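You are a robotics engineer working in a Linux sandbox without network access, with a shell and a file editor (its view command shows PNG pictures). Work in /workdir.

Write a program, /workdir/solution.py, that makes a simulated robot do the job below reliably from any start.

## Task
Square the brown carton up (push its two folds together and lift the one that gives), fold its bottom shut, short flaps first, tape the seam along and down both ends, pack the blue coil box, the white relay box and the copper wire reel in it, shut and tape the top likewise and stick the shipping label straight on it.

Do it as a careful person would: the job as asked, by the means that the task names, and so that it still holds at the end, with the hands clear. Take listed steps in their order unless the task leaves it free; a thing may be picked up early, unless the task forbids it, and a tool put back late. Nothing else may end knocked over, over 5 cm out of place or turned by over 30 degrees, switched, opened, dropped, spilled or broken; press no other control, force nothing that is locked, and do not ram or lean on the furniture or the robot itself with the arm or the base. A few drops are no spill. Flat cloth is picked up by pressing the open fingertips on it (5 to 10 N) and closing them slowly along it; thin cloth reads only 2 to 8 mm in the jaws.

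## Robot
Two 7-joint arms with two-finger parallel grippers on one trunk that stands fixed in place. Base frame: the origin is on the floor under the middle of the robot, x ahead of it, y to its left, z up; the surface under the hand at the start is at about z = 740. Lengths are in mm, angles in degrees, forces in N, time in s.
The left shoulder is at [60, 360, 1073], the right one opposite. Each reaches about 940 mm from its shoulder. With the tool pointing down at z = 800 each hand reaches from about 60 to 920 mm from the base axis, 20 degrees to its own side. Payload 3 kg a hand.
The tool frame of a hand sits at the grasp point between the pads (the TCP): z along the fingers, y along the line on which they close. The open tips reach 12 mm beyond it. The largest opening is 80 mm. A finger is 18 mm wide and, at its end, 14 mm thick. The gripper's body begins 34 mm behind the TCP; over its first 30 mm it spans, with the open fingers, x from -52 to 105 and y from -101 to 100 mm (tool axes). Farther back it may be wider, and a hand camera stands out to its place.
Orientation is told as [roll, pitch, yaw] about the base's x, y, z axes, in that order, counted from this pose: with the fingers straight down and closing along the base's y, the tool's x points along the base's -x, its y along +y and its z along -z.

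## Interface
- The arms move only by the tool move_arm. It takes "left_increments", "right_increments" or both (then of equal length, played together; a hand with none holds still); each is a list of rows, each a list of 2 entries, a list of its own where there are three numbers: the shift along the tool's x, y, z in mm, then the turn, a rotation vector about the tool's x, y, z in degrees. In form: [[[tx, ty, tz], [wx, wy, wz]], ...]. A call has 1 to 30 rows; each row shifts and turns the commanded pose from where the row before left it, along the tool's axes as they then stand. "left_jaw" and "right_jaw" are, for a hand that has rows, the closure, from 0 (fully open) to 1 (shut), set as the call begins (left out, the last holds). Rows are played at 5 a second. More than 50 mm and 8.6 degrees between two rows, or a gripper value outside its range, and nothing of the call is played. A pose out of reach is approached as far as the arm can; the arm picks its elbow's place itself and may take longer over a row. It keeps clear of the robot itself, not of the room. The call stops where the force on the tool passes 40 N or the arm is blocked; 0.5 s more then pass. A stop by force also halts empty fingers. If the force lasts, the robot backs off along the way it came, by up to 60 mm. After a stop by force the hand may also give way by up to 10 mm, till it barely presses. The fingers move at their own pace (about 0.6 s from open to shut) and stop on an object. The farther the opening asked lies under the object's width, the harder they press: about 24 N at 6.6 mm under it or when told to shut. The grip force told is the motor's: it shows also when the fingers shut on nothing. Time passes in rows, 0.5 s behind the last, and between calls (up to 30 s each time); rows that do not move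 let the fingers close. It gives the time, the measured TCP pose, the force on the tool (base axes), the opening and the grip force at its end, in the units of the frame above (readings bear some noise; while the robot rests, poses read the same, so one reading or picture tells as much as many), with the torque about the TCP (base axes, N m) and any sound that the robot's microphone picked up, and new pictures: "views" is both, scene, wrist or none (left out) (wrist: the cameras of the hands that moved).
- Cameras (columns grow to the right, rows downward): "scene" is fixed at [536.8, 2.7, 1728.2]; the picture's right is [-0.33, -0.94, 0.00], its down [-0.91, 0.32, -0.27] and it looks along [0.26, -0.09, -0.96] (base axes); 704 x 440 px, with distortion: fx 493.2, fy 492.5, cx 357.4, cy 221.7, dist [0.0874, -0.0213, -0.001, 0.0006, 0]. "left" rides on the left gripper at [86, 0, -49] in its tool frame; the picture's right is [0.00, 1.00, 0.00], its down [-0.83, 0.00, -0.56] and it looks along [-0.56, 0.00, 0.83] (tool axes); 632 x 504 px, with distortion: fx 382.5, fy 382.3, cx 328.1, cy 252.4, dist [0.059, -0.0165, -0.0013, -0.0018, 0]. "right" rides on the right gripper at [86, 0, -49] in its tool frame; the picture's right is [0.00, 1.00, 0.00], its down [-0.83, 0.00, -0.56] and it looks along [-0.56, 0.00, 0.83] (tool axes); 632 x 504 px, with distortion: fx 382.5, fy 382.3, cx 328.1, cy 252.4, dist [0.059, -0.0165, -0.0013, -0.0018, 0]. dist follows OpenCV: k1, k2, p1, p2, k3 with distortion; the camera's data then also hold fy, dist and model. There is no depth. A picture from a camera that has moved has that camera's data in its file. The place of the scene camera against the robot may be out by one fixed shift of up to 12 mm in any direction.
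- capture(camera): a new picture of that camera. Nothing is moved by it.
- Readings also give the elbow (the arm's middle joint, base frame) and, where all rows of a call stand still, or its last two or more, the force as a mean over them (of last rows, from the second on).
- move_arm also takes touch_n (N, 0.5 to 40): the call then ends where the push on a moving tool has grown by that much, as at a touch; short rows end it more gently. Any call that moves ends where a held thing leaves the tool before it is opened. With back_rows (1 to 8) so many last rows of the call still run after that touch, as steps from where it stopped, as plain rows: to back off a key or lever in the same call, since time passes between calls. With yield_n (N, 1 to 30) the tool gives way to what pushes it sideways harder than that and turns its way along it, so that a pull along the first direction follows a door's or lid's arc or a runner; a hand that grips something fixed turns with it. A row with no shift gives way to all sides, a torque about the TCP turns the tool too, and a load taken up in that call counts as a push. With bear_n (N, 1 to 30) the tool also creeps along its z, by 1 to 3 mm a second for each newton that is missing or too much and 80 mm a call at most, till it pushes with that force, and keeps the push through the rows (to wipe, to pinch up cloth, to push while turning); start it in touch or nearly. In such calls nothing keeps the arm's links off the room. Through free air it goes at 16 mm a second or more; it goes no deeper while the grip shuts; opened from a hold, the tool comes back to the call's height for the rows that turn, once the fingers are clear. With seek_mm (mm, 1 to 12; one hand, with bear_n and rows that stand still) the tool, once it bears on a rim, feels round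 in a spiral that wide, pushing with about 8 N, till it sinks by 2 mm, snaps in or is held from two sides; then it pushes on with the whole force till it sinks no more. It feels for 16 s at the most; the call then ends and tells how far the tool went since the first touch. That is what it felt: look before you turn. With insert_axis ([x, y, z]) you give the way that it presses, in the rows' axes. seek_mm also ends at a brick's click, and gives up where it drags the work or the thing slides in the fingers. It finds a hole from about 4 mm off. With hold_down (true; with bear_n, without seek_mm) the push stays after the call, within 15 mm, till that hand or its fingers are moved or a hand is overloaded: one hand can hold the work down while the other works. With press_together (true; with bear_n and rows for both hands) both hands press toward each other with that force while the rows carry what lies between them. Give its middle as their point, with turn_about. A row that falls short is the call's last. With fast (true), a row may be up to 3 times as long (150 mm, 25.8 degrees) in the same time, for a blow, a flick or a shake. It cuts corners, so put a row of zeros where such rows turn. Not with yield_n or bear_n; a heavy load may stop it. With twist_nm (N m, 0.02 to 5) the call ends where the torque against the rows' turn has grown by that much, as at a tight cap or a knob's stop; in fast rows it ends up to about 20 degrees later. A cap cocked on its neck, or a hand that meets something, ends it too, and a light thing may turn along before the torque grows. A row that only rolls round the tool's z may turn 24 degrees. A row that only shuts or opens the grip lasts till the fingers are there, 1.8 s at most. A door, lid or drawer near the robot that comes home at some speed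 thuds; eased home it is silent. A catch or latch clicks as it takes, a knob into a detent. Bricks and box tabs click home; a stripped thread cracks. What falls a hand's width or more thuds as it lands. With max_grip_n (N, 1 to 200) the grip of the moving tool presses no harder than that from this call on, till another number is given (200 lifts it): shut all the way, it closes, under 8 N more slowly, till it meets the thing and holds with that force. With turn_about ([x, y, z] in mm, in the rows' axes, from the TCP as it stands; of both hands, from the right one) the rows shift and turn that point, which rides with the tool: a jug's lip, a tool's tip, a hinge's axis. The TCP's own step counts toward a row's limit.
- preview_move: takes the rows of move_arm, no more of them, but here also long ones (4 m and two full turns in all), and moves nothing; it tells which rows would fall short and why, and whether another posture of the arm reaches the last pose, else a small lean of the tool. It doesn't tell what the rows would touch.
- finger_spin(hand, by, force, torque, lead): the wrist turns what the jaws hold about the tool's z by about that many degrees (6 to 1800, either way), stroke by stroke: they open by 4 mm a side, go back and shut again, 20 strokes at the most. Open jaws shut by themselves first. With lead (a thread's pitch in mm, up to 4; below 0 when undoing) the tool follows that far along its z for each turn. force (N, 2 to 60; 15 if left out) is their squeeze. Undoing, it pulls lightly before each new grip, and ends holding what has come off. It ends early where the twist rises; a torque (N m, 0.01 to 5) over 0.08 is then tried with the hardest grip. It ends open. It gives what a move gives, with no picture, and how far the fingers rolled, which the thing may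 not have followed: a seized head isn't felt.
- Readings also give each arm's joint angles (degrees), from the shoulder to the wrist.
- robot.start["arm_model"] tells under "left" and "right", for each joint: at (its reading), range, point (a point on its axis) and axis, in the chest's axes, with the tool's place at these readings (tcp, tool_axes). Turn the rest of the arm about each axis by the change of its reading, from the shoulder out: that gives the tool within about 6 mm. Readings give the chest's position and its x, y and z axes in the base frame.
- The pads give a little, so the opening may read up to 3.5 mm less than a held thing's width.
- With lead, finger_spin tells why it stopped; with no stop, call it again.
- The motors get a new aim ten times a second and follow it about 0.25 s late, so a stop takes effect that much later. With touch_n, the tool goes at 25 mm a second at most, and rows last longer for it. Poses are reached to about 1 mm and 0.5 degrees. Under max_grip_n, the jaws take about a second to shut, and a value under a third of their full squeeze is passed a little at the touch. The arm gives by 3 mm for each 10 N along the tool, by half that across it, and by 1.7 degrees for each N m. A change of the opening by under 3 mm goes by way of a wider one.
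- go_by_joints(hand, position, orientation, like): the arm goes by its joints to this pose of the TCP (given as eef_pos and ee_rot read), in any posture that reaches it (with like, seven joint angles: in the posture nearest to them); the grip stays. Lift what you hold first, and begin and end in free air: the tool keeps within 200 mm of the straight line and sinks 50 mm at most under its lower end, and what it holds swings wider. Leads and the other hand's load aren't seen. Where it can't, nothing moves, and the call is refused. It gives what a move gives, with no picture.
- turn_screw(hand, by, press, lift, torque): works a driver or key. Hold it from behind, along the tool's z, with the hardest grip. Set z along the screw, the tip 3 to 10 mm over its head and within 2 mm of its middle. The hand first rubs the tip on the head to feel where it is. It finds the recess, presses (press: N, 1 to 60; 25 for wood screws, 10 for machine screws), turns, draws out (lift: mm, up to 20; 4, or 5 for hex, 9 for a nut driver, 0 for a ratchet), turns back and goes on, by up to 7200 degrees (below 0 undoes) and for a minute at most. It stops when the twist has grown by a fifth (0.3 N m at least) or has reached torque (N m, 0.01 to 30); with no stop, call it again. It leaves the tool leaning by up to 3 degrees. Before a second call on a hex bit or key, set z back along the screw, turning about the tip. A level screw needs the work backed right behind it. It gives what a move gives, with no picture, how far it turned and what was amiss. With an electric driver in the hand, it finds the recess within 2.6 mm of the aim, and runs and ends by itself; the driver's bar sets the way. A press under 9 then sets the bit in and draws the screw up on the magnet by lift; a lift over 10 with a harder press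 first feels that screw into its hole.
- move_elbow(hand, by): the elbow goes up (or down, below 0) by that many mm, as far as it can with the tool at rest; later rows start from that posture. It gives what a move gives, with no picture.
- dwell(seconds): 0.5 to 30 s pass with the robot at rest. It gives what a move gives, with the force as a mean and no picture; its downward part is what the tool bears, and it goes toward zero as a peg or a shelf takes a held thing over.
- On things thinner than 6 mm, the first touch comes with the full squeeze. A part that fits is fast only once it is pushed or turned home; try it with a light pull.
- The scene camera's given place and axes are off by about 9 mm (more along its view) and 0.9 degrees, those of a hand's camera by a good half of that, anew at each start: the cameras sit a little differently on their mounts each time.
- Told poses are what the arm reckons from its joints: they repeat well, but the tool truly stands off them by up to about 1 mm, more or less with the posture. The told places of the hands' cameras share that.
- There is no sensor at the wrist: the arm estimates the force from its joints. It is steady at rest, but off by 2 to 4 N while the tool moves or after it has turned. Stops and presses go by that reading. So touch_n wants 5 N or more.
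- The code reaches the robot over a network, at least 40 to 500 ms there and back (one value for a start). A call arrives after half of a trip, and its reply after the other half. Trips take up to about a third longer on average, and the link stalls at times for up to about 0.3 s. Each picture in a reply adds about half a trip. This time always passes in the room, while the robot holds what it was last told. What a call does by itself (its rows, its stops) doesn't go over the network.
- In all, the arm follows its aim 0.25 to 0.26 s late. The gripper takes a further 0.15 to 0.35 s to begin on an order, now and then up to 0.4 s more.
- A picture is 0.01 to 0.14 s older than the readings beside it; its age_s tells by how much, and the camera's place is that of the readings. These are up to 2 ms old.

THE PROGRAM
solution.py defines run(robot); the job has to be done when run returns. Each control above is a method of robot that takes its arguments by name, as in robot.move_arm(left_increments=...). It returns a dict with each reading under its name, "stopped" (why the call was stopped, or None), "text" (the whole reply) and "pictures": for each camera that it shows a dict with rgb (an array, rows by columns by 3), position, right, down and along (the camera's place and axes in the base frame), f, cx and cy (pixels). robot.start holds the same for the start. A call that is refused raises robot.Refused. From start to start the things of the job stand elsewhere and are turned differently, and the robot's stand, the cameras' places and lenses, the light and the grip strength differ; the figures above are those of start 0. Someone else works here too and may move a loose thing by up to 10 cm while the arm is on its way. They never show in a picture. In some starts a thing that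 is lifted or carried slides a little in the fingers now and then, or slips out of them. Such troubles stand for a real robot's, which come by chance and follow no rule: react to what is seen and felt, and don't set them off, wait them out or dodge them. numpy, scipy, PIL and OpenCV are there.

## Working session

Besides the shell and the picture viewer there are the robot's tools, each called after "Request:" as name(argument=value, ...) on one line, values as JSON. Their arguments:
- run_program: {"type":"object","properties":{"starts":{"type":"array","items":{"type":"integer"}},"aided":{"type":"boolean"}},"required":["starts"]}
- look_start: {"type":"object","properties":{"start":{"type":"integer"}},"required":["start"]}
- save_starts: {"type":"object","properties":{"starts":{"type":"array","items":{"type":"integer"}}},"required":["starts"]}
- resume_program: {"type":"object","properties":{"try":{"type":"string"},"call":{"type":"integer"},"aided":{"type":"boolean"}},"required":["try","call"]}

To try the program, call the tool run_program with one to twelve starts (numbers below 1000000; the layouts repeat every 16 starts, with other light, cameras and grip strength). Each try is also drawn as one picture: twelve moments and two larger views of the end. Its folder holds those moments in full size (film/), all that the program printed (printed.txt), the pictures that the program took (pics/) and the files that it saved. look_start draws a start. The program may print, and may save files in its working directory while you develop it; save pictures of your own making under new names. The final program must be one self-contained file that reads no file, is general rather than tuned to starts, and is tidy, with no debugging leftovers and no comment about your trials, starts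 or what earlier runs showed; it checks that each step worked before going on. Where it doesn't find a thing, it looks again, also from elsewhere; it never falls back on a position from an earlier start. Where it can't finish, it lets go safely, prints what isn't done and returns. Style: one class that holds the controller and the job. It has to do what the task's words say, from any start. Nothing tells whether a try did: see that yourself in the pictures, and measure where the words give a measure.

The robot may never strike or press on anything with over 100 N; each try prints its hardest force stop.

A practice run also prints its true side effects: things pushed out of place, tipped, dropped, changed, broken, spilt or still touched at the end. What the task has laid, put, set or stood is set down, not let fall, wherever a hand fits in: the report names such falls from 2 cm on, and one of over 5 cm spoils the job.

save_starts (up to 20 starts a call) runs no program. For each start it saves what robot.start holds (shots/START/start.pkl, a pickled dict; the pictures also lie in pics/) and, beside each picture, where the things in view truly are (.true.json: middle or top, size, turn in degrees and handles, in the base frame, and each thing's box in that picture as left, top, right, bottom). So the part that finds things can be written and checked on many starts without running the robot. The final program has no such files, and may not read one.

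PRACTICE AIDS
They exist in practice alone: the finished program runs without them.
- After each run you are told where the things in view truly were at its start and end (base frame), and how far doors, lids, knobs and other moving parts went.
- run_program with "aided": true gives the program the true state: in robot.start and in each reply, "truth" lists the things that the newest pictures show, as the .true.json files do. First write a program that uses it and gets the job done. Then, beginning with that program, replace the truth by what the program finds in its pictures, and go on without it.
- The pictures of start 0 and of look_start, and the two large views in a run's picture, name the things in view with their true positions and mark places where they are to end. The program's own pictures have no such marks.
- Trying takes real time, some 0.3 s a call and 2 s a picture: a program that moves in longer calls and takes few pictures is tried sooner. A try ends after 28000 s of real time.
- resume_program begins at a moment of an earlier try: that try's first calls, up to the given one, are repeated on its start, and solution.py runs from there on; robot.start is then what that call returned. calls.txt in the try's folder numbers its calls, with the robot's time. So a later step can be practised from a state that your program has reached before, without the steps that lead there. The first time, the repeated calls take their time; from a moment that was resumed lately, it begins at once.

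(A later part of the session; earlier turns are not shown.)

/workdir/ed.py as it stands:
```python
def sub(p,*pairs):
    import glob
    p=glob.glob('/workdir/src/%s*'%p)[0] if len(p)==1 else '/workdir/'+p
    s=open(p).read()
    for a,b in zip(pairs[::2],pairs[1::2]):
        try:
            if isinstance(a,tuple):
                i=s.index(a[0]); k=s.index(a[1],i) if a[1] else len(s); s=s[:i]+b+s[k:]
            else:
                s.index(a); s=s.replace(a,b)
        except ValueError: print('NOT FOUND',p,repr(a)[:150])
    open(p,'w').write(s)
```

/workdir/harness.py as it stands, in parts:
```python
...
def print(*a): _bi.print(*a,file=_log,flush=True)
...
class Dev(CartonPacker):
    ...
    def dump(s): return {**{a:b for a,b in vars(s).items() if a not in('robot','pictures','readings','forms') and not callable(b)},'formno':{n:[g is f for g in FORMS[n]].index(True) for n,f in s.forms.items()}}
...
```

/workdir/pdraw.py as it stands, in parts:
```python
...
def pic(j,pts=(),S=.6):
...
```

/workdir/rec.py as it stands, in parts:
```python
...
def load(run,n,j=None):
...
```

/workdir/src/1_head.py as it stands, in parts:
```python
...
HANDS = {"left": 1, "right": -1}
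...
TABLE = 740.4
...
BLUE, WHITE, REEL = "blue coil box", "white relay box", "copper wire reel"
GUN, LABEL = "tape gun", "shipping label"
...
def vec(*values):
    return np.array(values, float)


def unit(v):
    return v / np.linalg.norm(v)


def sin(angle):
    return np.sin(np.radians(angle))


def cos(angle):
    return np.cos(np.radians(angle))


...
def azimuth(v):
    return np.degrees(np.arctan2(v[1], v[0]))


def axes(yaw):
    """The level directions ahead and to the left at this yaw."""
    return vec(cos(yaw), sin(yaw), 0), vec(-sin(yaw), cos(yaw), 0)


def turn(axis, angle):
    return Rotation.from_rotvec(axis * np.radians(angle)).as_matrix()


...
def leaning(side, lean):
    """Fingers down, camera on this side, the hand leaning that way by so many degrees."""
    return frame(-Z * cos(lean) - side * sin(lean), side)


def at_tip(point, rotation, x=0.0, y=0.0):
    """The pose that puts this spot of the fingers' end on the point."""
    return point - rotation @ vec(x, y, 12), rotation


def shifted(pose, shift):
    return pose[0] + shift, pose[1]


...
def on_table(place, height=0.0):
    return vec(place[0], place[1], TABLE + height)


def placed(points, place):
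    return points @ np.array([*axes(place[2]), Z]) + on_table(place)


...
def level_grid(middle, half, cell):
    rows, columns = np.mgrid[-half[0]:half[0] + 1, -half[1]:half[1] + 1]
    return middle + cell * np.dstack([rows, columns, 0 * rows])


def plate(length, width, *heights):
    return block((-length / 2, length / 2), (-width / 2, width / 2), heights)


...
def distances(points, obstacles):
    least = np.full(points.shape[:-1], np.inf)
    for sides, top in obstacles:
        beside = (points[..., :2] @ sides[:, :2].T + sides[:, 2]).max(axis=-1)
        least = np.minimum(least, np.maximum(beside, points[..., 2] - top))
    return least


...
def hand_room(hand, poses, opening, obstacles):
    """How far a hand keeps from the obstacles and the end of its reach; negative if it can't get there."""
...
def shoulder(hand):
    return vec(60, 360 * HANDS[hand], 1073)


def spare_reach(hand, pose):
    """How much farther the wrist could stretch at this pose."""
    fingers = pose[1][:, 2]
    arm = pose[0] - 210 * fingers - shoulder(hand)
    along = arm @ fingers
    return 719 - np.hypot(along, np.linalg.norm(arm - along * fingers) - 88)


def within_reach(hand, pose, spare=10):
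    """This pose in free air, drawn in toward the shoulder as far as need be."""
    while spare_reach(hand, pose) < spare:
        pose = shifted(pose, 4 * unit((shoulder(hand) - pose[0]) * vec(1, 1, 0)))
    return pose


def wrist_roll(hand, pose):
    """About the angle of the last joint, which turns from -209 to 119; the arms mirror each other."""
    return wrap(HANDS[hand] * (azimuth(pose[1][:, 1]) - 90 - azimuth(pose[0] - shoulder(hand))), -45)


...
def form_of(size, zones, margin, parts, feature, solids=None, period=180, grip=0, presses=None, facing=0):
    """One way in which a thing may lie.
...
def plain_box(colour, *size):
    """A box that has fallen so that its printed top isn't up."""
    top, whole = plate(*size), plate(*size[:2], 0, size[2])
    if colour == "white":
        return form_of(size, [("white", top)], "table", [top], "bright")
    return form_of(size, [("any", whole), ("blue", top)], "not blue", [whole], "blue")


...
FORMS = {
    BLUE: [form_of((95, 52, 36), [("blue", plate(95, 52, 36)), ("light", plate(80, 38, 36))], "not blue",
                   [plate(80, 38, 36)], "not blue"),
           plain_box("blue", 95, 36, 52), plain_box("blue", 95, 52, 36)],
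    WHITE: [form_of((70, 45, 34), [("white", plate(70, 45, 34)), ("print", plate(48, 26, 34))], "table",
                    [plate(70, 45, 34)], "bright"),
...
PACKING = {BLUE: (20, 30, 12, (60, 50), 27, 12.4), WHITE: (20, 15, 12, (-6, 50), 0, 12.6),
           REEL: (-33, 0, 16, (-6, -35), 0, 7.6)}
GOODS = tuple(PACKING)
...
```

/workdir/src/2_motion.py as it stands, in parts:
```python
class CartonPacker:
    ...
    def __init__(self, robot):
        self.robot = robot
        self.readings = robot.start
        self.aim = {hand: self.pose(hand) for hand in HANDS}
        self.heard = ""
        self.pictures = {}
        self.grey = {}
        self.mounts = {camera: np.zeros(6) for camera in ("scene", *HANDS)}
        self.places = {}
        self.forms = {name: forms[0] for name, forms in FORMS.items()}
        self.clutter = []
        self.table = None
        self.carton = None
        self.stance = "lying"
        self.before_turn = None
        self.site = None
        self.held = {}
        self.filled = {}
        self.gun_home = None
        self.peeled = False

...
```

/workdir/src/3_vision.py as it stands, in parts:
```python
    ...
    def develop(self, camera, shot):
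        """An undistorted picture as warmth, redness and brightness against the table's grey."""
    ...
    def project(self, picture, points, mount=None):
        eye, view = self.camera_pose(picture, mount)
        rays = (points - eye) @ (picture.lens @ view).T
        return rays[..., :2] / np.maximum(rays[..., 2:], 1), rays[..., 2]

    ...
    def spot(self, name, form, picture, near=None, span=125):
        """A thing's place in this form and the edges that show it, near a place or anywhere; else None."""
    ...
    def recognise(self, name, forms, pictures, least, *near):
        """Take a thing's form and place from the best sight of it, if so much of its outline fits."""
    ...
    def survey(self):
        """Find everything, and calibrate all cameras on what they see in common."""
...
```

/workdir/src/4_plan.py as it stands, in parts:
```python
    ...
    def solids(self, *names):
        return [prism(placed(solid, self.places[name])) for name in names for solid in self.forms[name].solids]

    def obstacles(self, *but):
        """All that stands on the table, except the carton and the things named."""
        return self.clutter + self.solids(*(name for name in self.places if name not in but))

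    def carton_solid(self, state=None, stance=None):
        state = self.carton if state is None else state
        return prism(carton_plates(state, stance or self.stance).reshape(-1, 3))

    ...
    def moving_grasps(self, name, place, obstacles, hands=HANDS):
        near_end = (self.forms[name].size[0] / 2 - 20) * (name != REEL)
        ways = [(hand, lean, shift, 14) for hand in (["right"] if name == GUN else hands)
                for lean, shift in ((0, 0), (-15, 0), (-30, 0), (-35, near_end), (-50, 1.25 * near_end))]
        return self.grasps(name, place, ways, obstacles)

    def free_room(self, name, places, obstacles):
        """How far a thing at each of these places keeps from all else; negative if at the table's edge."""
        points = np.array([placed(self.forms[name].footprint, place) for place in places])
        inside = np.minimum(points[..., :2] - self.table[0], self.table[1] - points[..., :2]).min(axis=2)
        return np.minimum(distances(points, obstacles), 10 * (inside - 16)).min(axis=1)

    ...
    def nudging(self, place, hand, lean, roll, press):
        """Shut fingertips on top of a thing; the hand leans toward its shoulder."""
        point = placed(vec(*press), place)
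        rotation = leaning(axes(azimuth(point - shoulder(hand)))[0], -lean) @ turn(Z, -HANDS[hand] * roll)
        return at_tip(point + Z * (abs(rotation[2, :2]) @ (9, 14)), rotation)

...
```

View /workdir/pics/a.png

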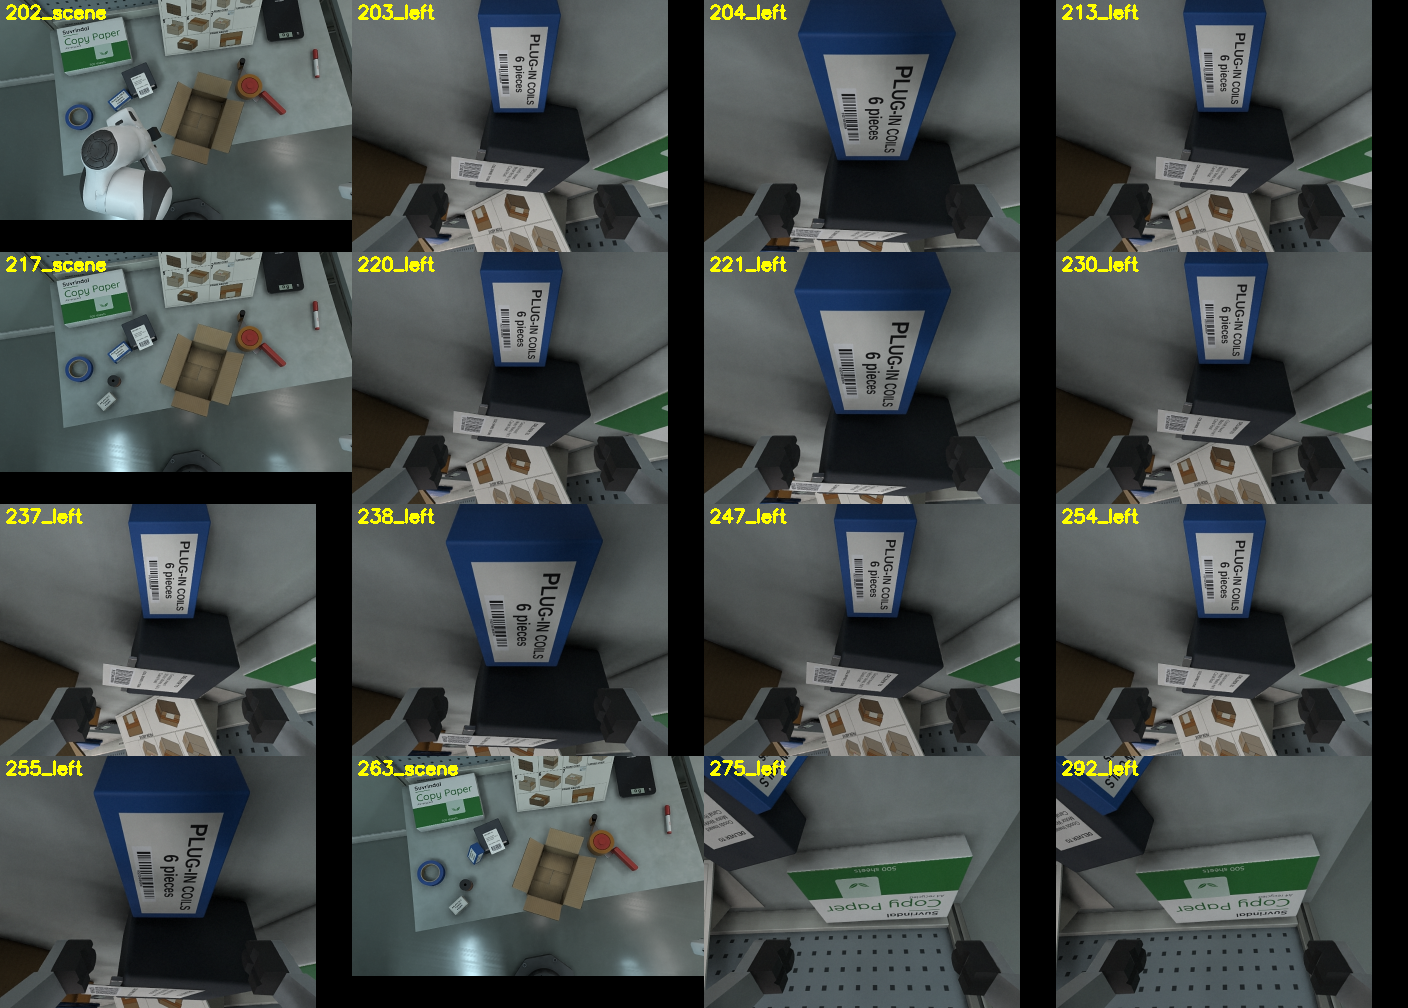

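```bash
cd /workdir; cat runs/085_start90/pics/204_left.json; echo; sed -n 370,477p src/3_vision.py; cat dry.py | head -70; ls *.py
```

```text
{"position": [790.7, 288.7, 836.0], "right": [0.8559, 0.5172, 0.0053], "down": [0.2971, -0.5001, 0.8133], "along": [0.4232, -0.6945, -0.5817], "f": 382.5, "cx": 328.1, "cy": 252.4, "fy": 382.3, "dist": [0.059, -0.0165, -0.0013, -0.0018, 0], "model": "radial", "age_s": 0.045}
    def seek(self, name, least=0.5):
        """Whether a thing is seen on the table: from above, from several sides, or in other forms."""
        hands = [hand for hand in HANDS if hand not in self.held and self.aim[hand][0][2] > 950]
        if "scene" not in self.pictures or any(abs(self.aim[hand][0][1]) < 500 for hand in hands):
            self.park(*hands)
        pictures, likely = [self.pictures["scene"]], FORMS[name][:1 + (name == GUN)]
        found = self.recognise(name, likely, pictures, 0.75)
        for hand, y, heading in (("left", 200, 0), ("right", -480, 0), ("right", -200, 0),
                                 ("left", 320, -60), ("right", -560, 50)):
            if not found and hand in hands:
                self.travel(**{hand: (vec(570, y, 1080), leaning(-axes(heading)[0], 6))}, jaws={hand: 80},
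                            views="wrist")
                pictures.append(self.pictures[hand])
                found = self.recognise(name, likely, pictures[-1:], 0.75)
                self.park(hand)
        return found or self.recognise(name, FORMS[name], pictures, least)

    def find(self, name):
        if not self.seek(name):
            raise RuntimeError(f"the {name} isn't seen")

    def survey(self):
        """Find everything, and calibrate all cameras on what they see in common."""
        self.park(*HANDS)
        scene = self.pictures["scene"]
        flat = vec(720, -150, 0, 2, 0, 0, 0, 0)
        self.carton = self.spot_carton([scene], "lying", flat, 300, 45).place
        if self.spot_carton([scene], "lying", self.carton, 30, 5).share < 0.5:
            raise RuntimeError("the flat carton isn't seen")
        self.carton[3] = flat[3]
        for name in (LABEL, GUN, *GOODS):
            self.find(name)
        pictures = [scene]
        middle = np.clip(self.carton[1] - 75, -330, -130)
        for left, right in (((560, middle + 340, 0), (560, middle, 0)),
                            ((660, middle + 330, -75), (690, middle - 190, 75)),
                            ((560, middle + 480, -30), (620, middle + 100, -40))):
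            self.travel(*[(vec(x, y, 1000), leaning(-axes(heading)[0], 0))
                          for x, y, heading in (left, right)], views="wrist")
            pictures += self.pictures.values()
        self.travel(left=(vec(570, 300, 1040), leaning(-X, 0)), views="wrist")
        pictures.append(self.pictures["left"])
        self.calibrate(pictures)
        self.map_table(pictures)

    def calibrate(self, pictures):
        """Solve for the errors of the camera mounts together with the places of all things."""
        for span in (45, 9):
            names, sights = ["carton", *FORMS], []
            for picture, (index, name) in product(pictures, enumerate(names)):
                sight = (self.spot(name, self.forms[name], picture, self.places[name], span) if index
                         else self.spot_carton([picture], "lying", self.carton, span, 0))
                if sight and sight.finds and sight.share > 0.5:
                    start = self.places[name] if index else self.carton
                    period = self.forms[name].period if index else 360
                    flip = wrap(start[2], sight.place[2], period) - start[2]
                    sights.append((picture, index, sight, vec(*start[:2], start[2] + flip, *start[3:])))
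            cameras = list(self.mounts)

            def residuals(x):
                mounts, shifts = dict(zip(cameras, x[:18].reshape(3, 6))), x[18:].reshape(-1, 3)
                return np.concatenate([
                    self.misfit(picture, sight.model(start + np.pad(shifts[index], (0, len(start) - 3))),
                                sight.finds[0][1], mounts[picture.camera])
                    for picture, index, sight, start in sights])

            spread = np.concatenate([[8, 8, 10, .6, .6, .6], [3, 3, 4, .35, .35, .35] * 2,
                                     *[[50, 50, 1e-3 if name == REEL else 10] for name in names]])
            x = np.concatenate([*self.mounts.values(), np.zeros(3 * len(names))])
            for noise in (20, 3, 0.8):
                x = solve(residuals, x, 0 * x, spread, noise)
            self.mounts = dict(zip(cameras, x[:18].reshape(3, 6)))
            self.carton[:3] += x[18:21]
            for name, shift in zip(FORMS, x[21:].reshape(-1, 3)):
                self.places[name] = self.places[name] + shift

    def map_table(self, pictures):
        """Find the table's near and left edges, and what stands on it besides the job's things.

        The last picture, of the table's left part, fills in what the scene camera doesn't see.
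        """
        grid = level_grid(vec(740, -100, TABLE), (70, 190), 4.0)
        samples = [self.sample(picture, grid) for picture in pictures]
        brightness = np.array([np.where(seen, colours[..., 2], np.nan) for colours, seen in samples])

        def edge(strips):
            step = ramp(strips[..., 2:] - strips[..., :-2], 0.05, 0.2)
            return (np.nansum(step, axis=(0, 1)) / (np.isfinite(step).sum(axis=(0, 1)) + 40)).argmax() + 1

        near = edge(brightness[:, :55, 80:290].transpose(0, 2, 1))
        left = -1 - edge(brightness[:, near:, :260:-1])
        self.table = grid[near, 0, :2], grid[-1, left, :2]
        parts = [*carton_plates(self.carton, "lying"),
                 *(placed(solid, self.places[name]) for name in FORMS for solid in self.forms[name].solids)]
        odd = np.zeros(grid.shape[:2], bool)
        for index in (-1, 0):
            picture, (colours, seen) = pictures[index], samples[index]
            known = np.zeros_like(picture.seen)
            for part in parts:
                cv2.fillConvexPoly(known, cv2.convexHull(np.int32(self.project(picture, part)[0])), 1)
            known = cv2.remap(known, np.float32(self.project(picture, grid)[0]), None, cv2.INTER_NEAREST)
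            odd[seen] = ((cv2.dilate(known, np.ones((7, 7))) == 0)
                         & ((abs(colours[..., 0]) > 0.35) | (colours[..., 2] < -0.75)))[seen]
        on_table = np.s_[near + 2:, :left - 1]
        odd = cv2.morphologyEx(np.uint8(odd[on_table]), cv2.MORPH_OPEN, np.ones((3, 3)))
        count, regions = cv2.connectedComponents(odd)
        self.clutter = [prism(grid[on_table][regions == k] + 35 * Z) for k in range(1, count)]

from pdraw import *
import traceback,collections,rec
from scipy.spatial import cKDTree
class Dry(CartonPacker):
    def pose(s,h): return s.aim[h] if hasattr(s,'aim') else super().pose(h)
    def force(s,h): return vec(0,20*HANDS[h],20)
    def opening(s,h): return s.jaw[h]
    def call(s,c,**k): return {'stopped':None}
    def unwind(s,*h): pass
    def look_again(s,n,h,t=0): pass
    def seek(s,n,*a): return True
    def find_carton(s): return s.carton
    def taped(s): s.tp=not getattr(s,"tp",True); s.view_carton(); return s.tp
    def gun_seat(s): return 0*Z,np.eye(3)
    def search(s,*a): return 1,None
    def labelled(s): s.lb=not getattr(s,"lb",True); return s.lb
    def contents(s): return 0
    def squeeze(s,y): return 10
    def grip(s,h,o): s.jaw[h]=o or s.w; return s.jaw[h]
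    def pick(s,n,g,l): s.w=s.forms[n].size[1]; super().pick(n,g,l); s.w=3
    def move(s,left=None,right=None,jaws=None,**k):
        s.jaw.update(jaws or {}); P={h:[p] if isinstance(p,tuple) else list(p) for h,p in(('left',left),('right',right)) if p is not None}
        f=[f for f in traceback.extract_stack() if f.filename=='<string>' and f.name not in('move','travel','rise','grip','roll')][-1]; w='%s:%d'%(f.name,f.lineno)
        for i in range(max(map(len,P.values()))):
            a=dict(s.aim)
            for h in P: s.aim[h]=P[h][min(i,len(P[h])-1)]
            for t in(.25,.5,.75,1):
                now={h:(a[h][0]+(s.aim[h][0]-a[h][0])*t,a[h][1]@Rotation.from_rotvec(Rotation.from_matrix(a[h][1].T@s.aim[h][1]).as_rotvec()*t).as_matrix()) for h in HANDS}
                pts={h:hand_points([now[h]],round(s.jaw[h])) for h in HANDS}
                for h in P:
                    s.rec(w,h[0]+' reach',spare_reach(h,now[h])); s.rec(w,h[0]+' feeder',clearance(pts[h],s.solids(LABEL)) if LABEL in s.places else 99); s.rec(w,h[0]+' table',pts[h][:,2].min()-TABLE+8)
                    s.rec(w,h[0]+' goods',clearance(pts[h],s.solids(*[g for g in GOODS if g in s.places])+s.clutter)+(50 if f.name in('pick','set_down','put_in') else 0))
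                    if 'right' not in s.held: s.rec(w,h[0]+' gun',clearance(pts[h],s.solids(GUN))+(50 if f.name in('pick','set_down') else 0))
                s.rec(w,'hands',cKDTree(pts['left']).query(pts['right'])[0].min()-5)
        s.heard="rip snap"; s.pictures={"left":0}; s.readings["right_wrist_torque"]=[.3,.6,0]; return False
    def rec(s,w,k,v): s.R[w,k]=min(s.R.get((w,k),999),v)
def dry(L,lim=12):
    j0=layout(L); j=Dry(j0.robot); vars(j).update(vars(j0)); j.R={}; j.jaw={'left':80,'right':80}; j.w=3; j.park(*HANDS); j.make_room()
    j.carton[:3]=j.site; j.view_carton(); j.pop_open(j.site); j.view_carton(); j.overfold(j.site,21); j.carton[3]=80
    j.stand_up(); j.seal(); j.turn_over()
    for n in GOODS: j.pack(n)
    j.seal(); j.stick_label()
    return {k:round(v) for k,v in j.R.items() if v<lim}
if __name__=='__main__':
    A=collections.defaultdict(dict)
    for a in sys.argv[1:]:
        if '=' in a: exec(a); continue
        try:
            for k,v in dry(int(a)).items(): A[k][a]=v
        except RuntimeError as e: print(a,e)
    for k,v in A.items(): print(*k,*(['%s:%d'%x for x in v.items()] if len(set(v.values()))>1 or len(v)<3 else ['all',*set(v.values())]))
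arms.py
ctest.py
dev.py
dry.py
ed.py
exp1.py
exp2.py
exp3.py
exp4.py
expbase.py
gtest.py
harness.py
kin.py
layouts.py
mont.py
mtest.py
pdraw.py
ptest.py
rec.py
rtest.py
safe_085.py
show.py
solution.py
spics.py
t.py
t2.py
t3.py
tails.py
tools_sheet.py
ttest.py
vis.py
vtest.py
```

```bash
cd /workdir; cat pdraw.py | head -30; cat kin.py | head -60; cat > /tmp/t.py <<'EOF'
from pdraw import *
import json
d=json.load(open('runs/085_start90/pics/204_left.json'))
r,dn,al=[np.array(d[k]) for k in('right','down','along')]
y=r; z=-0.56*dn+0.83*al; z=unit(z); x=np.cross(y,z)
R=np.column_stack([x,y,z]); p=np.array(d['position'])-R@vec(86,0,-49)+45*z
print(p,z,spare_reach('left',(p,R)),wrist_roll('left',(p,R)))
lean, shift, depth, (along, across), roll, height = PACKING[BLUE]
height += (36 - depth) * cos(roll) + 26 * sin(roll)
c=vec(682,-121,-29)
s,w=axes(c[2]); pose = at_tip(on_table(c, height) + s * along + w * across, turn(w, -roll) @ leaning(-w, lean))
above = shifted(pose, (230 - height) * Z)
st=within_reach('left',(vec(*p[:2],above[0][2]),R))
print(st[0],spare_reach('left',st),above[0],spare_reach('left',above),wrist_roll('left',above))
above=within_reach('left',above)
m=(st[0]+above[0])/2; h=azimuth(m-shoulder('left'))+np.mean([wrist_roll('left',st),wrist_roll('left',above)])
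mp=(m,leaning(-axes(h)[0],0)); print(m,spare_reach('left',mp))
EOF
./py /tmp/t.py
```

```text
from rec import *
def layout(L):
    d={}
    for s in(L,L+16):
        for f in glob.glob(f'shots/{s}/pics/*.true.json'):
            for t in json.load(open(f))['things']: d[t['name']]=t
    j=CartonPacker(NS(start=pickle.load(open(f'shots/{L}/start.pkl','rb'))))
    for n in(*GOODS,LABEL): j.places[n]=vec(*d[n]['centre'][:2],d[n]['yaw']+90*(n==LABEL))
    c=d['brown carton']; j.carton=vec(*c['centre'][:2],c['yaw']+90,2,0,0,0,0)
    g=d.get('red tape gun'); j.places[GUN]=vec(*(vec(*g['handles'][0])+57*axes(g['yaw'])[0])[:2],g['yaw']) if g else vec(725,j.carton[1]-385,j.carton[2]+5)
    G=json.load(open('guns.json'))
    if not g and str(L) in G: j.places[GUN]=vec(*G[str(L)])
    m=d.get('masking tape',{'centre':[790,c['centre'][1]+520]})['centre']; j.clutter=[prism(placed(disc(62,35),vec(*m[:2],0)))]; j.table=vec(m[0]-240,-900),vec(1080,m[1]+90)
    return j
def pic(j,pts=(),S=.6):
    im=np.full((int(520*S),int(900*S),3),255,np.uint8); q=lambda p:np.int32(np.stack([(500-p[...,1])*S,(1000-p[...,0])*S],-1))
    for P,col in pts:
        for u in q(P): cv2.circle(im,tuple(map(int,u)),1,col)
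    for n,col in zip((*GOODS,LABEL,GUN),((255,0,0),(0,160,0),(0,120,255),(0,0,0),(0,0,255))):
        for so in j.forms[n].solids*(n in j.places): cv2.polylines(im,[cv2.convexHull(q(placed(so,j.places[n])))],True,col)
    cv2.polylines(im,[cv2.convexHull(q(carton_plates(j.carton,j.stance).reshape(-1,3)))],True,(0,90,160))
    cv2.polylines(im,[cv2.convexHull(q(carton_plates(vec(*WORK,90,-62,-62,-62,-62),'upright').reshape(-1,3)))],True,(160,90,160))
    cv2.rectangle(im,tuple(map(int,q(j.table[0]))),tuple(map(int,q(j.table[1]))),(0,0,0))
    g=level_grid(vec(760,50,TABLE),(120,220),2.); 
    for u in q(g[abs(distances(g,j.clutter))<1]): im[min(u[1],im.shape[0]-1),u[0]]=0
    return im
if __name__=='__main__':
    ims=[]
    for L in map(int,sys.argv[1:]):
        j=layout(L); j.site=j.choose_site(); a=j.opening_room(j.site)[0]; b=j.working_room()
import numpy as np, pickle
from scipy.spatial.transform import Rotation as Rot
def rodr(a,t):
    K=np.array([[0,-a[2],a[1]],[a[2],0,-a[0]],[-a[1],a[0],0]])
    return np.eye(3)+np.sin(t)*K+(1-np.cos(t))*K@K
def logR(R):
    v=np.array([R[2,1]-R[1,2],R[0,2]-R[2,0],R[1,0]-R[0,1]])/2; s=np.linalg.norm(v); c=(np.trace(R)-1)/2
    if s<1e-6: return v if c>0 else Rot.from_matrix(R).as_rotvec()
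    return v/s*np.arctan2(s,c)
class Arm:
    def __init__(s,m,chest=(0,0,1073.)):
        s.at=np.array(m['at']); s.rng=np.array(m['range']); s.pt=np.array(m['point'])+chest
        s.ax=np.array(m['axis']); s.ax/=np.linalg.norm(s.ax,axis=1)[:,None]
        s.tcp=np.array(m['tcp'])+chest; s.R=Rot.from_matrix(np.array(m['tool_axes']).T).as_matrix()
    def fk(s,q):
        R=np.eye(3); t=np.zeros(3); P=[];A=[]
        for i in range(7):
            P.append(R@s.pt[i]+t); A.append(R@s.ax[i])
            r=rodr(s.ax[i],np.radians(q[i]-s.at[i]))
            t=t+R@(s.pt[i]-r@s.pt[i]); R=R@r
        return R@s.tcp+t,R@s.R,np.array(P),np.array(A)
    def ik(s,p,R,q,rest=None,it=60,gain=0.1):
        q=np.array(q,float)
        for k in range(it):
            pc,Rc,P,A=s.fk(q)
            e=np.r_[(p-pc)/300,logR(R@Rc.T)]
            Jm=np.vstack([np.cross(A,pc-P).T/300,A.T])
            Ji=Jm.T@np.linalg.inv(Jm@Jm.T+1e-3*np.eye(6))
            dq=Ji@e
            if rest is not None and k<it-8:
                mid=s.rng.mean(1); half=(s.rng[:,1]-s.rng[:,0])/2; u=(q-mid)/half
                g=np.radians(rest-q)*np.array([.2,.2,1,.2,.3,.2,.05])-2*u**9
                dq+=(np.eye(7)-Ji@Jm)@g*gain*3
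            elif np.linalg.norm(e)<1e-3: break
            m=np.abs(dq).max()
            if m>.3: dq*=.3/m
            q=np.clip(q+np.degrees(dq),s.rng[:,0],s.rng[:,1])
        pc,Rc,P,A=s.fk(q)
        return q,np.linalg.norm(p-pc),np.degrees(np.linalg.norm(logR(R@Rc.T)))
_m=pickle.load(open('/workdir/shots/0/start.pkl','rb'))['arm_model']
ARM={h:Arm(_m[h]) for h in _m}
REST=np.array([10,20,0,100,0,60,0.])
def solve(h,p,R,q=None,show=True):
    a=ARM[h]; best=None
    seeds=[q] if q is not None else [REST+np.array([0,0,0,0,q5,0,q7]) for q7 in(-150,-60,0,80) for q5 in (-60,0,60)]
    for s0 in seeds:
        q1,e,d=a.ik(np.array(p,float),R,s0,REST)
        c=e+d*3+0.002*np.abs(q1-REST)[:6].sum()
        if best is None or c<best[0]: best=(c,q1,e,d)
    _,q1,e,d=best
    P=a.fk(q1)[2]
    if show: print(h[0],np.round(p),'q',np.round(q1),'err %.1f %.1f'%(e,d),'elbow',P[3].round(),'wrist',P[5].round())
    return q1,e,d
def sweep(h,p,R,q0,n=60,st=4):
    a=ARM[h]; big=Arm.__new__(Arm); big.__dict__=dict(a.__dict__); big.rng=a.rng*0+[-400,400]
    q,e,d=big.ik(np.array(p,float),R,q0,None,200); out=[]
    for sg in(1,-1):
        qq=q.copy(); prev=None; L=[]
        for i in range(n):
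            pc,Rc,P,A=big.fk(qq); L.append((qq.copy(),P[3].copy()))
[849.6 191.8 777.9] [ 0.2 -0.3 -0.9] 36.378808875061964 -46.8316735514299
[849.6 191.8 980.4] 41.1449327332964 [ 752.3 -107.5  980.4] 42.495479741681606 95.03051073232825
[800.9  42.2 980.4] -8.759653203775656
```

```bash
cd /workdir; head -20 rec.py; ls runs/085_start91/pics | grep png | head -20 | tr '\n' ' '; cat > fin.py <<'EOF'
from pdraw import *
import os
def shot(run,n):
    d=json.load(open(f'runs/{run}/pics/{n}.json')); d['rgb']=cv2.imread(f'runs/{run}/pics/{n}.png')[...,::-1].copy(); return d
class Fin(CartonPacker):
    def pose(s,h): return s.aim[h] if hasattr(s,'aim') else super().pose(h)
    def move(s,left=None,right=None,views=None,**k):
        for h,p in(('left',left),('right',right)):
            if p is not None: s.aim[h]=p if isinstance(p,tuple) else p[-1]
        if views: s.load(s.ns.pop(0))
    def load(s,n):
        s.pictures={c:s.develop(c,shot(s.runname,f'{n}_{c}')) for c in('scene','left','right') if os.path.exists(f'runs/{s.runname}/pics/{n}_{c}.png')}
def fin(run):
    j=Fin(NS(start=pickle.load(open('shots/0/start.pkl','rb')))); j.runname=run
    j.ns=sorted({f[:3] for f in os.listdir(f'runs/{run}/pics')})[1:]
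    j.survey(); return j
EOF
cat > /tmp/t.py <<'EOF'
from fin import *
j=fin('085_start91'); print(j.places,j.table)
j.gun_home=j.places[GUN]; 
for g in GOODS: del j.places[g]
j.stance='upright'; j.carton=vec(674,-130,-29,90,46,87,46,87)
j.load('313'); print(j.recognise(GUN,FORMS[GUN][:2],[j.pictures['scene']],.75), j.places[GUN], FORMS[GUN].index(j.forms[GUN]) if 0 else j.forms[GUN].grip)
j.load('314'); print(j.recognise(GUN,[j.forms[GUN]],[j.pictures['right']],.6,j.places[GUN],20), j.places[GUN])
ob=j.obstacles(GUN)+[j.carton_solid()]
print(j.free_room(GUN,[j.places[GUN]],ob), j.moving_grasps(GUN,j.places[GUN],ob))
for p in j.forms[GUN].presses:
  print(p,placed(vec(*p),j.places[GUN]),[(h,l,max(round(hand_room(h,[j.nudging(j.places[GUN],h,l,r,p)],4,ob)) for r in(180,90,270,45,20,0))) for h in HANDS for l in(0,20,35,45,55)])
im=pic(j,S=1.0) if 0 else None
g=level_grid(vec(850,-150,TABLE),(130,260),2.); m=np.uint8(distances(g,j.clutter)<0)*120+np.uint8(distances(g,j.solids(GUN))<0)*100+np.uint8(distances(g,[j.carton_solid()])<0)*60
cv2.imwrite('pics/a.png',cv2.resize(m[::-1,::-1],None,fx=2,fy=2))
pickle.dump({k:v for k,v in vars(j).items() if k in('places','table','clutter','gun_home','stance','carton','mounts')},open('/tmp/s91.pkl','wb'))
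EOF
./py /tmp/t.py
```

```text
import sys,pickle,glob,time,numpy as np,json
from types import SimpleNamespace as NS
exec(''.join(open(f).read() for f in sorted(glob.glob('/workdir/src/*.py'))))
np.set_printoptions(precision=1,suppress=True,linewidth=200)
def raw(run,n):
    d=pickle.load(open('/workdir/runs/%s/rec/%03d.pkl'%(run,n),'rb'))
    for p in d['pictures'].values(): p['rgb']=cv2.imdecode(p['rgb'],1)[:,:,::-1].copy()
    return d
def load(run,n,j=None):
    d=raw(run,n)
    if j is None:
        j=CartonPacker(NS(start=d['readings'])); vars(j).update(d['state'])
    j.readings=d['readings']; j.pictures={c:j.develop(c,p) for c,p in d['pictures'].items()}
    for c,p in d['pictures'].items():
        P=j.pictures[c]; P.rgb=cv2.undistort(p['rgb'],P.lens,vec(*p['dist']))
    j.truth={t['name']:t for t in d['truth']}
    return j
def recs(run): return sorted(int(f[-7:-4]) for f in glob.glob('/workdir/runs/%s/rec/*.pkl'%run))
def draw(j,P,parts=(),scale=1,col=(0,255,0),im=None):
    if im is None: im=cv2.resize(P.rgb[:,:,::-1].copy(),None,fx=scale,fy=scale,interpolation=cv2.INTER_CUBIC)
000_left.png 000_right.png 000_scene.png 001_scene.png 002_left.png 002_right.png 004_left.png 004_right.png 005_left.png 005_right.png 007_left.png 008_scene.png 009_left.png 011_left.png 021_left.png 023_left.png 033_left.png 035_left.png 044_left.png 046_left.png {'shipping label': array([851.2, 177.7,  -3.1]), 'tape gun': array([ 765. , -472.5,   12.6]), 'blue coil box': array([649.8, 156.5,  41.7]), 'white relay box': array([590.3, 305.6,  63. ]), 'copper wire reel': array([672.2, 355.9,  -0. ])} (array([ 548., -860.]), array([1020.,  500.]))
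True [ 989.5 -132.3 -106.3] -95
True [ 986.9 -133.8 -108.9]
[-309.1] []
(60, -18, 60) [ 950.4 -184.7  800.4] [('left', 0, -1), ('left', 20, -1), ('left', 35, -1), ('left', 45, -1), ('left', 55, -1), ('right', 0, -1), ('right', 20, -1), ('right', 35, 4), ('right', 45, 16), ('right', 55, 0)]
(-30, 0, 36) [ 996.6 -105.4  776.4] [('left', 0, -1), ('left', 20, -1), ('left', 35, -1), ('left', 45, -1), ('left', 55, -1), ('right', 0, -1), ('right', 20, -1), ('right', 35, -1), ('right', 45, -1), ('right', 55, -1)]
(-90, 0, 30) [1016.1  -48.6  770.4] [('left', 0, -1), ('left', 20, -1), ('left', 35, -1), ('left', 45, -1), ('left', 55, -1), ('right', 0, -1), ('right', 20, -1), ('right', 35, -1), ('right', 45, -1), ('right', 55, -1)]
```

View /workdir/pics/a.png

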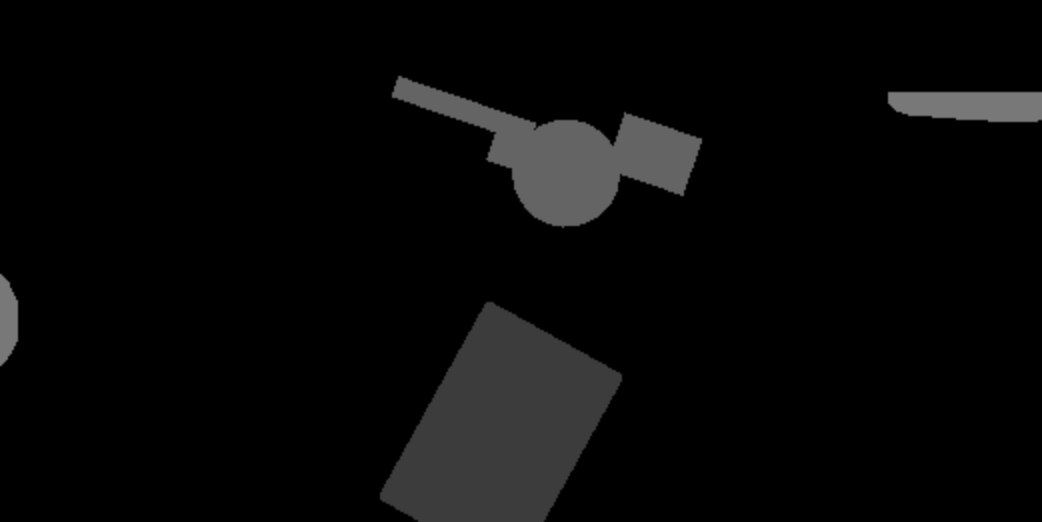

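```bash
cd /workdir; cat > /tmp/t.py <<'EOF'
from fin import *
j=fin('085_start90'); print(j.places,j.table)
pickle.dump({k:v for k,v in vars(j).items() if k in('places','table','clutter','gun_home','stance','carton','mounts')},open('/tmp/s90.pkl','wb'))
out=[]
for n,c in(('263','scene'),('262','left'),('264','left'),('270','left'),('268','right'),('275','left')):
    j.load(n); P=j.pictures[c]; px=j.project(P,vec(834,194,790)[None])[0][0].astype(int)
    im=cv2.undistort(shot(j.runname,n+'_'+c)['rgb'],P.lens,vec(*shot(j.runname,n+'_'+c)['dist']))[...,::-1]
    h=45 if c=='scene' else 100
    im=cv2.copyMakeBorder(im,400,400,400,400,0); out.append(cv2.resize(im[px[1]+400-h:px[1]+400+h,px[0]+400-h:px[0]+400+h],(400,400),interpolation=cv2.INTER_CUBIC))
cv2.imwrite('pics/a.png',np.vstack([np.hstack(out[:3]),np.hstack(out[3:])]))
EOF
./py /tmp/t.py; sed -n 1,135p src/3_vision.py; sed -n 449,480p src/1_head.py
```

```text
{'shipping label': array([870.3, 103.4,  14.2]), 'tape gun': array([ 743.5, -426.2,   33.4]), 'blue coil box': array([664.3, 167.7, -25.6]), 'white relay box': array([626.4, 299.6, -55.9]), 'copper wire reel': array([708.3, 258.5,  -0. ])} (array([ 552., -860.]), array([1020.,  500.]))
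    # ------------------------------------------------------------ pictures

    def develop(self, camera, shot):
        """An undistorted picture as warmth, redness and brightness against the table's grey."""
        lens = np.array([[shot["f"], 0, shot["cx"]], [0, shot.get("fy", shot["f"]), shot["cy"]],
                         [0, 0, 1]])
        height, width = np.shape(shot["rgb"])[:2]
        maps = cv2.initUndistortRectifyMap(lens, vec(*shot.get("dist", [0] * 5)), None, lens,
                                           (width, height), cv2.CV_32FC1)
        rgb = cv2.remap(np.float32(shot["rgb"]), *maps, cv2.INTER_LINEAR)
        red, green, blue = cv2.split(np.log(cv2.GaussianBlur(rgb, (0, 0), 0.6) + 10))
        seen = np.uint8((maps[0] > 2) & (maps[0] < width - 3) & (maps[1] > 2) & (maps[1] < height - 3))
        picture = SimpleNamespace(
            camera=camera, lens=lens, seen=seen, eye=vec(*shot["position"]),
            axes=np.array([shot["right"], shot["down"], shot["along"]], float),
            colours=cv2.merge([red - blue, red - green, green]))
        self.hide_robot(picture)
        if camera not in self.grey:
            bench = block((600, 900), (-450, 300), (TABLE,), 10)
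            colours, visible = self.sample(picture, bench[None])
            colours = colours[visible & (abs(colours[..., 0] + 0.05) < 0.25)]
            self.grey[camera] = np.median(colours[colours[:, 2] > np.percentile(colours[:, 2], 25)], axis=0)
        picture.colours -= self.grey[camera]
        return picture

    def hide_robot(self, picture):
        """Mark what the robot's own hands and arms cover as unseen."""
        ball = np.array([unit(vec(*v)) for v in product((-1, 0, 1), repeat=3) if any(v)])
        for hand in HANDS:
            position, rotation = self.pose(hand)
            parts = [position + part @ rotation.T for part in hand_parts(self.opening(hand))]
            if hand == picture.camera:
                parts = parts[:4]
            else:
                joints = [position - 120 * rotation[:, 2], position - 220 * rotation[:, 2],
                          vec(*self.readings[hand + "_elbow"])]
                parts += [np.vstack([a + radius * ball, b + radius * ball])
                          for a, b, radius in zip(joints, joints[1:], (60, 105))]
            for part in parts:
                pixels, depth = self.project(picture, part)
                if (depth > 15).sum() > 2:
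                    hull = cv2.convexHull(np.int32(pixels[depth > 15]))
                    cv2.fillConvexPoly(picture.seen, hull, 0)
                    cv2.polylines(picture.seen, [hull], True, 0, 30 if hand == picture.camera else 10)

    def camera_pose(self, picture, mount=None):
        """The camera's place and axes, with the error of its mount taken out."""
        mount = self.mounts[picture.camera] if mount is None else mount
        return (picture.eye + mount[:3] @ picture.axes,
                cv2.Rodrigues(np.radians(mount[3:]))[0] @ picture.axes)

    def project(self, picture, points, mount=None):
        eye, view = self.camera_pose(picture, mount)
        rays = (points - eye) @ (picture.lens @ view).T
        return rays[..., :2] / np.maximum(rays[..., 2:], 1), rays[..., 2]

    def sample(self, picture, points, blur=0.0):
        """The colours at a grid of points, and whether each of them is in sight."""
        pixels = np.float32(self.project(picture, points)[0])
        colours = cv2.GaussianBlur(picture.colours, (0, 0), blur) if blur > 0.6 else picture.colours
        return (cv2.remap(colours, pixels, None, cv2.INTER_LINEAR),
                cv2.remap(picture.seen, pixels, None, cv2.INTER_NEAREST) > 0)

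    def top_view(self, picture, middle, half, cell):
        """The picture on a level grid round a point: its tones, and which cells are seen."""
        scale = picture.lens[0, 0] / np.linalg.norm(middle - picture.eye)
        colours, seen = self.sample(picture, level_grid(middle, half, cell), 0.45 * cell * scale)
        warmth, redness, brightness = cv2.split(colours)
        plain = ramp(abs(warmth), 0.4, 0.2)
        brightness -= np.clip(np.percentile(np.append(brightness[seen & (plain > 0.9)], 0), 62), -0.6, 0.3)

        def kernel(size):
            return cv2.getStructuringElement(cv2.MORPH_ELLIPSE, (int(size / cell) | 1,) * 2)

        blank = cv2.morphologyEx(brightness, cv2.MORPH_CLOSE, kernel(16))
        raised = blank - cv2.morphologyEx(blank, cv2.MORPH_OPEN, kernel(56))
        dark = plain * ramp(brightness, -0.3, -0.55)
        light = plain * ramp(blank, -0.45, -0.2)
        tones = {"card": ramp(warmth, 0.15, 0.4), "red": ramp(redness, 0.55, 0.8),
                 "blue": ramp(warmth, -0.2, -0.5), "dark": dark, "light": light,
                 "white": light * ramp(raised, 0.02, 0.12), "any": np.ones_like(dark),
                 "table": plain * ramp(blank, -0.7, -0.45) * ramp(raised, 0.2, 0.06),
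                 "print": plain * ramp(cv2.blur(blank - brightness, (5, 5)), 0.03, 0.12)}
        tones.update({"not " + name: 1 - tone for name, tone in tones.items()})
        return tones, np.float32(seen)

    def search(self, zones, margin, middle, span, yaws, pictures, cell, taken=()):
        """The place near the middle where a painted shape best fits the pictures, and its score.

        `zones(place)` gives the shape as a list of (tone, convex parts). It can't stand
        within the obstacles that are `taken`.
        """
        corners = np.vstack([part for _, parts in zones(vec(*middle, 0)) for part in parts])
        level = vec(*middle, np.median(corners[:, 2]))
        radius = int((np.linalg.norm(corners - level, axis=1).max() * 1.15 + 14) / cell)
        shifts = np.int32(np.broadcast_to(span, 2) / cell)
        views = [self.top_view(picture, level, shifts + radius, cell) for picture in pictures]
        free = distances(level_grid(vec(*middle, TABLE), shifts, cell), taken) > 12
        best = (0.0, vec(*middle, yaws[0]))
        if any(sum((tones[tone] * seen).sum() for tones, seen in views) * cell ** 2 < 100
               for tone, _ in zones(best[1])):
            return best
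        for yaw in yaws:
            shape = zones(vec(*middle, yaw))
            names = [margin] + [tone for tone, _ in shape]
            match, sight = np.zeros((2, len(names), *(2 * shifts + 1)), np.float32)
            for picture, (tones, seen) in zip(pictures, views):
                eye = self.camera_pose(picture)[0]
                canvas = np.zeros((2 * radius + 1,) * 2, np.uint8)
                for index, (_, parts) in enumerate(shape, 2):
                    for part in parts:
                        flat = eye + (part - eye) * (eye[2] - level[2]) / (eye[2] - part[:, 2:])
                        hull = np.int32(((flat - level)[:, 1::-1] / cell + radius) * 16)
                        cv2.fillConvexPoly(canvas, cv2.convexHull(hull), index, shift=4)
                distance = cv2.distanceTransform(np.uint8(canvas == 0), cv2.DIST_L2, 3)
                canvas[(distance > 0) & (distance * cell < 14)] = 1
                for index, name in enumerate(names):
                    zone = np.float32(canvas == index + 1)
                    zone /= max(zone.sum(), 1)
                    match[index] += cv2.matchTemplate(tones[name] * seen, zone, cv2.TM_CCORR)
                    sight[index] += cv2.matchTemplate(seen, zone, cv2.TM_CCORR)
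            match, sight = (layers[np.array(names) != "any"] for layers in (match, sight))
            score = np.prod((match + 0.01) / (sight + 0.03), axis=0) * (sight.min(axis=0) > 0.45) * free
            peak = np.unravel_index(score.argmax(), score.shape)
            if score[peak] > best[0]:
                best = (float(score[peak]), vec(*(middle + (peak - shifts) * cell), yaw))
        return best

    def edges(self, picture, parts, feature, leeway):
        """Where the picture shows the outline of these convex parts, within a leeway in mm.

        Returns the number of outline points in sight and, for those found, how they mix
        two of the parts' corners, their pixels and their normals.
        """
        corners = np.vstack(list(parts))
```

View /workdir/pics/a.png

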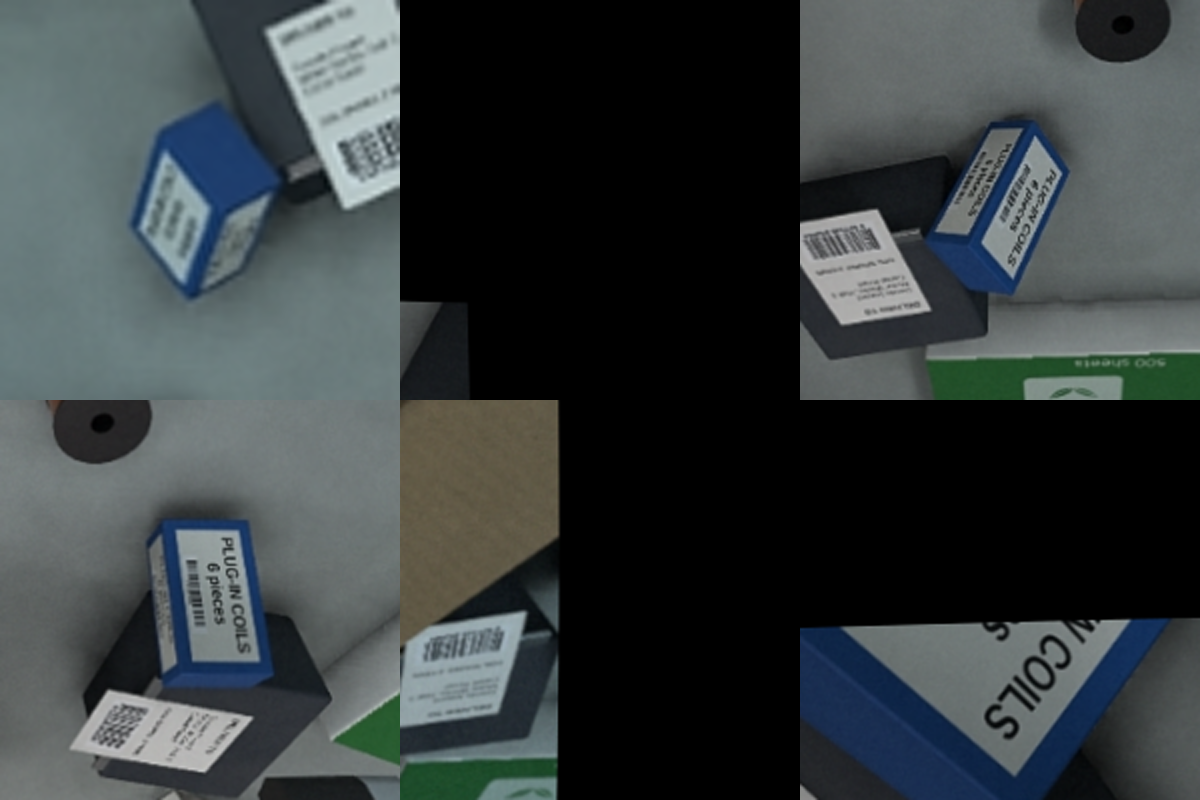

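```bash
cd /workdir; cat > /tmp/e.py <<'EOF'
from ed import sub
sub('1', ('def plain_box(colour, *size):', 'def gun_on_edge'), '''def blue_box(length, width, tall, printed=True):
    """The blue box with a face of this size on top."""
    top, whole = plate(length, width, tall), plate(length, width, 0, tall)
    if printed:
        paper = plate(0.84 * length, 0.73 * width, tall)
        return form_of((length, width, tall), [("blue", top), ("light", paper)], "not blue", [paper], "not blue")
    return form_of((length, width, tall), [("any", whole), ("blue", top)], "not blue", [whole], "blue")


def white_box(length, width, tall, printed=False):
    """The white box with a face of this size on top."""
    top, text = plate(length, width, tall), [("print", plate(48, 26, tall))] * printed
    return form_of((length, width, tall), [("white", top), *text], "table", [top], "bright")


''', ('    BLUE: [form_of((95, 52, 36)', '    REEL: [form_of'), '''    BLUE: [blue_box(95, 52, 36), blue_box(95, 52, 36, False), blue_box(95, 36, 52), blue_box(95, 36, 52, False),
           blue_box(52, 36, 95, False)],
    WHITE: [white_box(70, 45, 34, True), white_box(70, 45, 34), white_box(70, 34, 45), white_box(45, 34, 70)],
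''')
sub('2', "paths[hand].insert(0, (middle, leaning(-axes(heading)[0], 0)))", "paths[hand].insert(0, within_reach(hand, (middle, leaning(-axes(heading)[0], 0))))")
EOF
./py /tmp/e.py; cat > /tmp/t.py <<'EOF'
from fin import *
j=fin('085_start90'); print(j.places)
del j.places[BLUE]; j.stance='upright'; j.carton=vec(682,-121,-29,90,-55,-57,-55,-57)
for n,c in(('263','scene'),('264','left'),('270','left'),('268','right')):
    j.load(n)
    for f in FORMS[BLUE]:
        t=time.time(); s=j.spot(BLUE,f,j.pictures[c]); print(n,c,f.size,len(f.zones),f.feature,s and (s.place,round(s.share,2),round(s.score,2)),round(time.time()-t,1))
EOF
./py /tmp/t.py
```

```text
{'shipping label': array([870.2, 103.4,  14.2]), 'tape gun': array([ 743.4, -426.1,   33.4]), 'blue coil box': array([664.2, 167.7, -25.6]), 'white relay box': array([626.4, 299.6, -55.9]), 'copper wire reel': array([708.3, 258.5,  -0. ])}
263 scene (95, 52, 36) 2 not blue None 0.3
263 scene (95, 52, 36) 2 blue None 0.3
263 scene (95, 36, 52) 2 not blue None 0.2
263 scene (95, 36, 52) 2 blue (array([839.6, 174. ,  30.3]), np.float64(0.44), 0.54) 0.4
263 scene (52, 36, 95) 2 blue (array([843.4, 176.4,  29.7]), np.float64(0.52), 0.85) 0.9
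264 left (95, 52, 36) 2 not blue None 0.3
264 left (95, 52, 36) 2 blue None 0.3
264 left (95, 36, 52) 2 not blue (array([838.1, 207.2, -16.5]), np.float64(0.62), 0.43) 0.2
264 left (95, 36, 52) 2 blue None 0.4
264 left (52, 36, 95) 2 blue None 1.0
270 left (95, 52, 36) 2 not blue None 0.3
270 left (95, 52, 36) 2 blue None 0.3
270 left (95, 36, 52) 2 not blue None 0.2
270 left (95, 36, 52) 2 blue None 0.5
270 left (52, 36, 95) 2 blue None 0.8
268 right (95, 52, 36) 2 not blue None 0.1
268 right (95, 52, 36) 2 blue None 0.1
268 right (95, 36, 52) 2 not blue None 0.1
268 right (95, 36, 52) 2 blue None 0.1
268 right (52, 36, 95) 2 blue None 0.1
```

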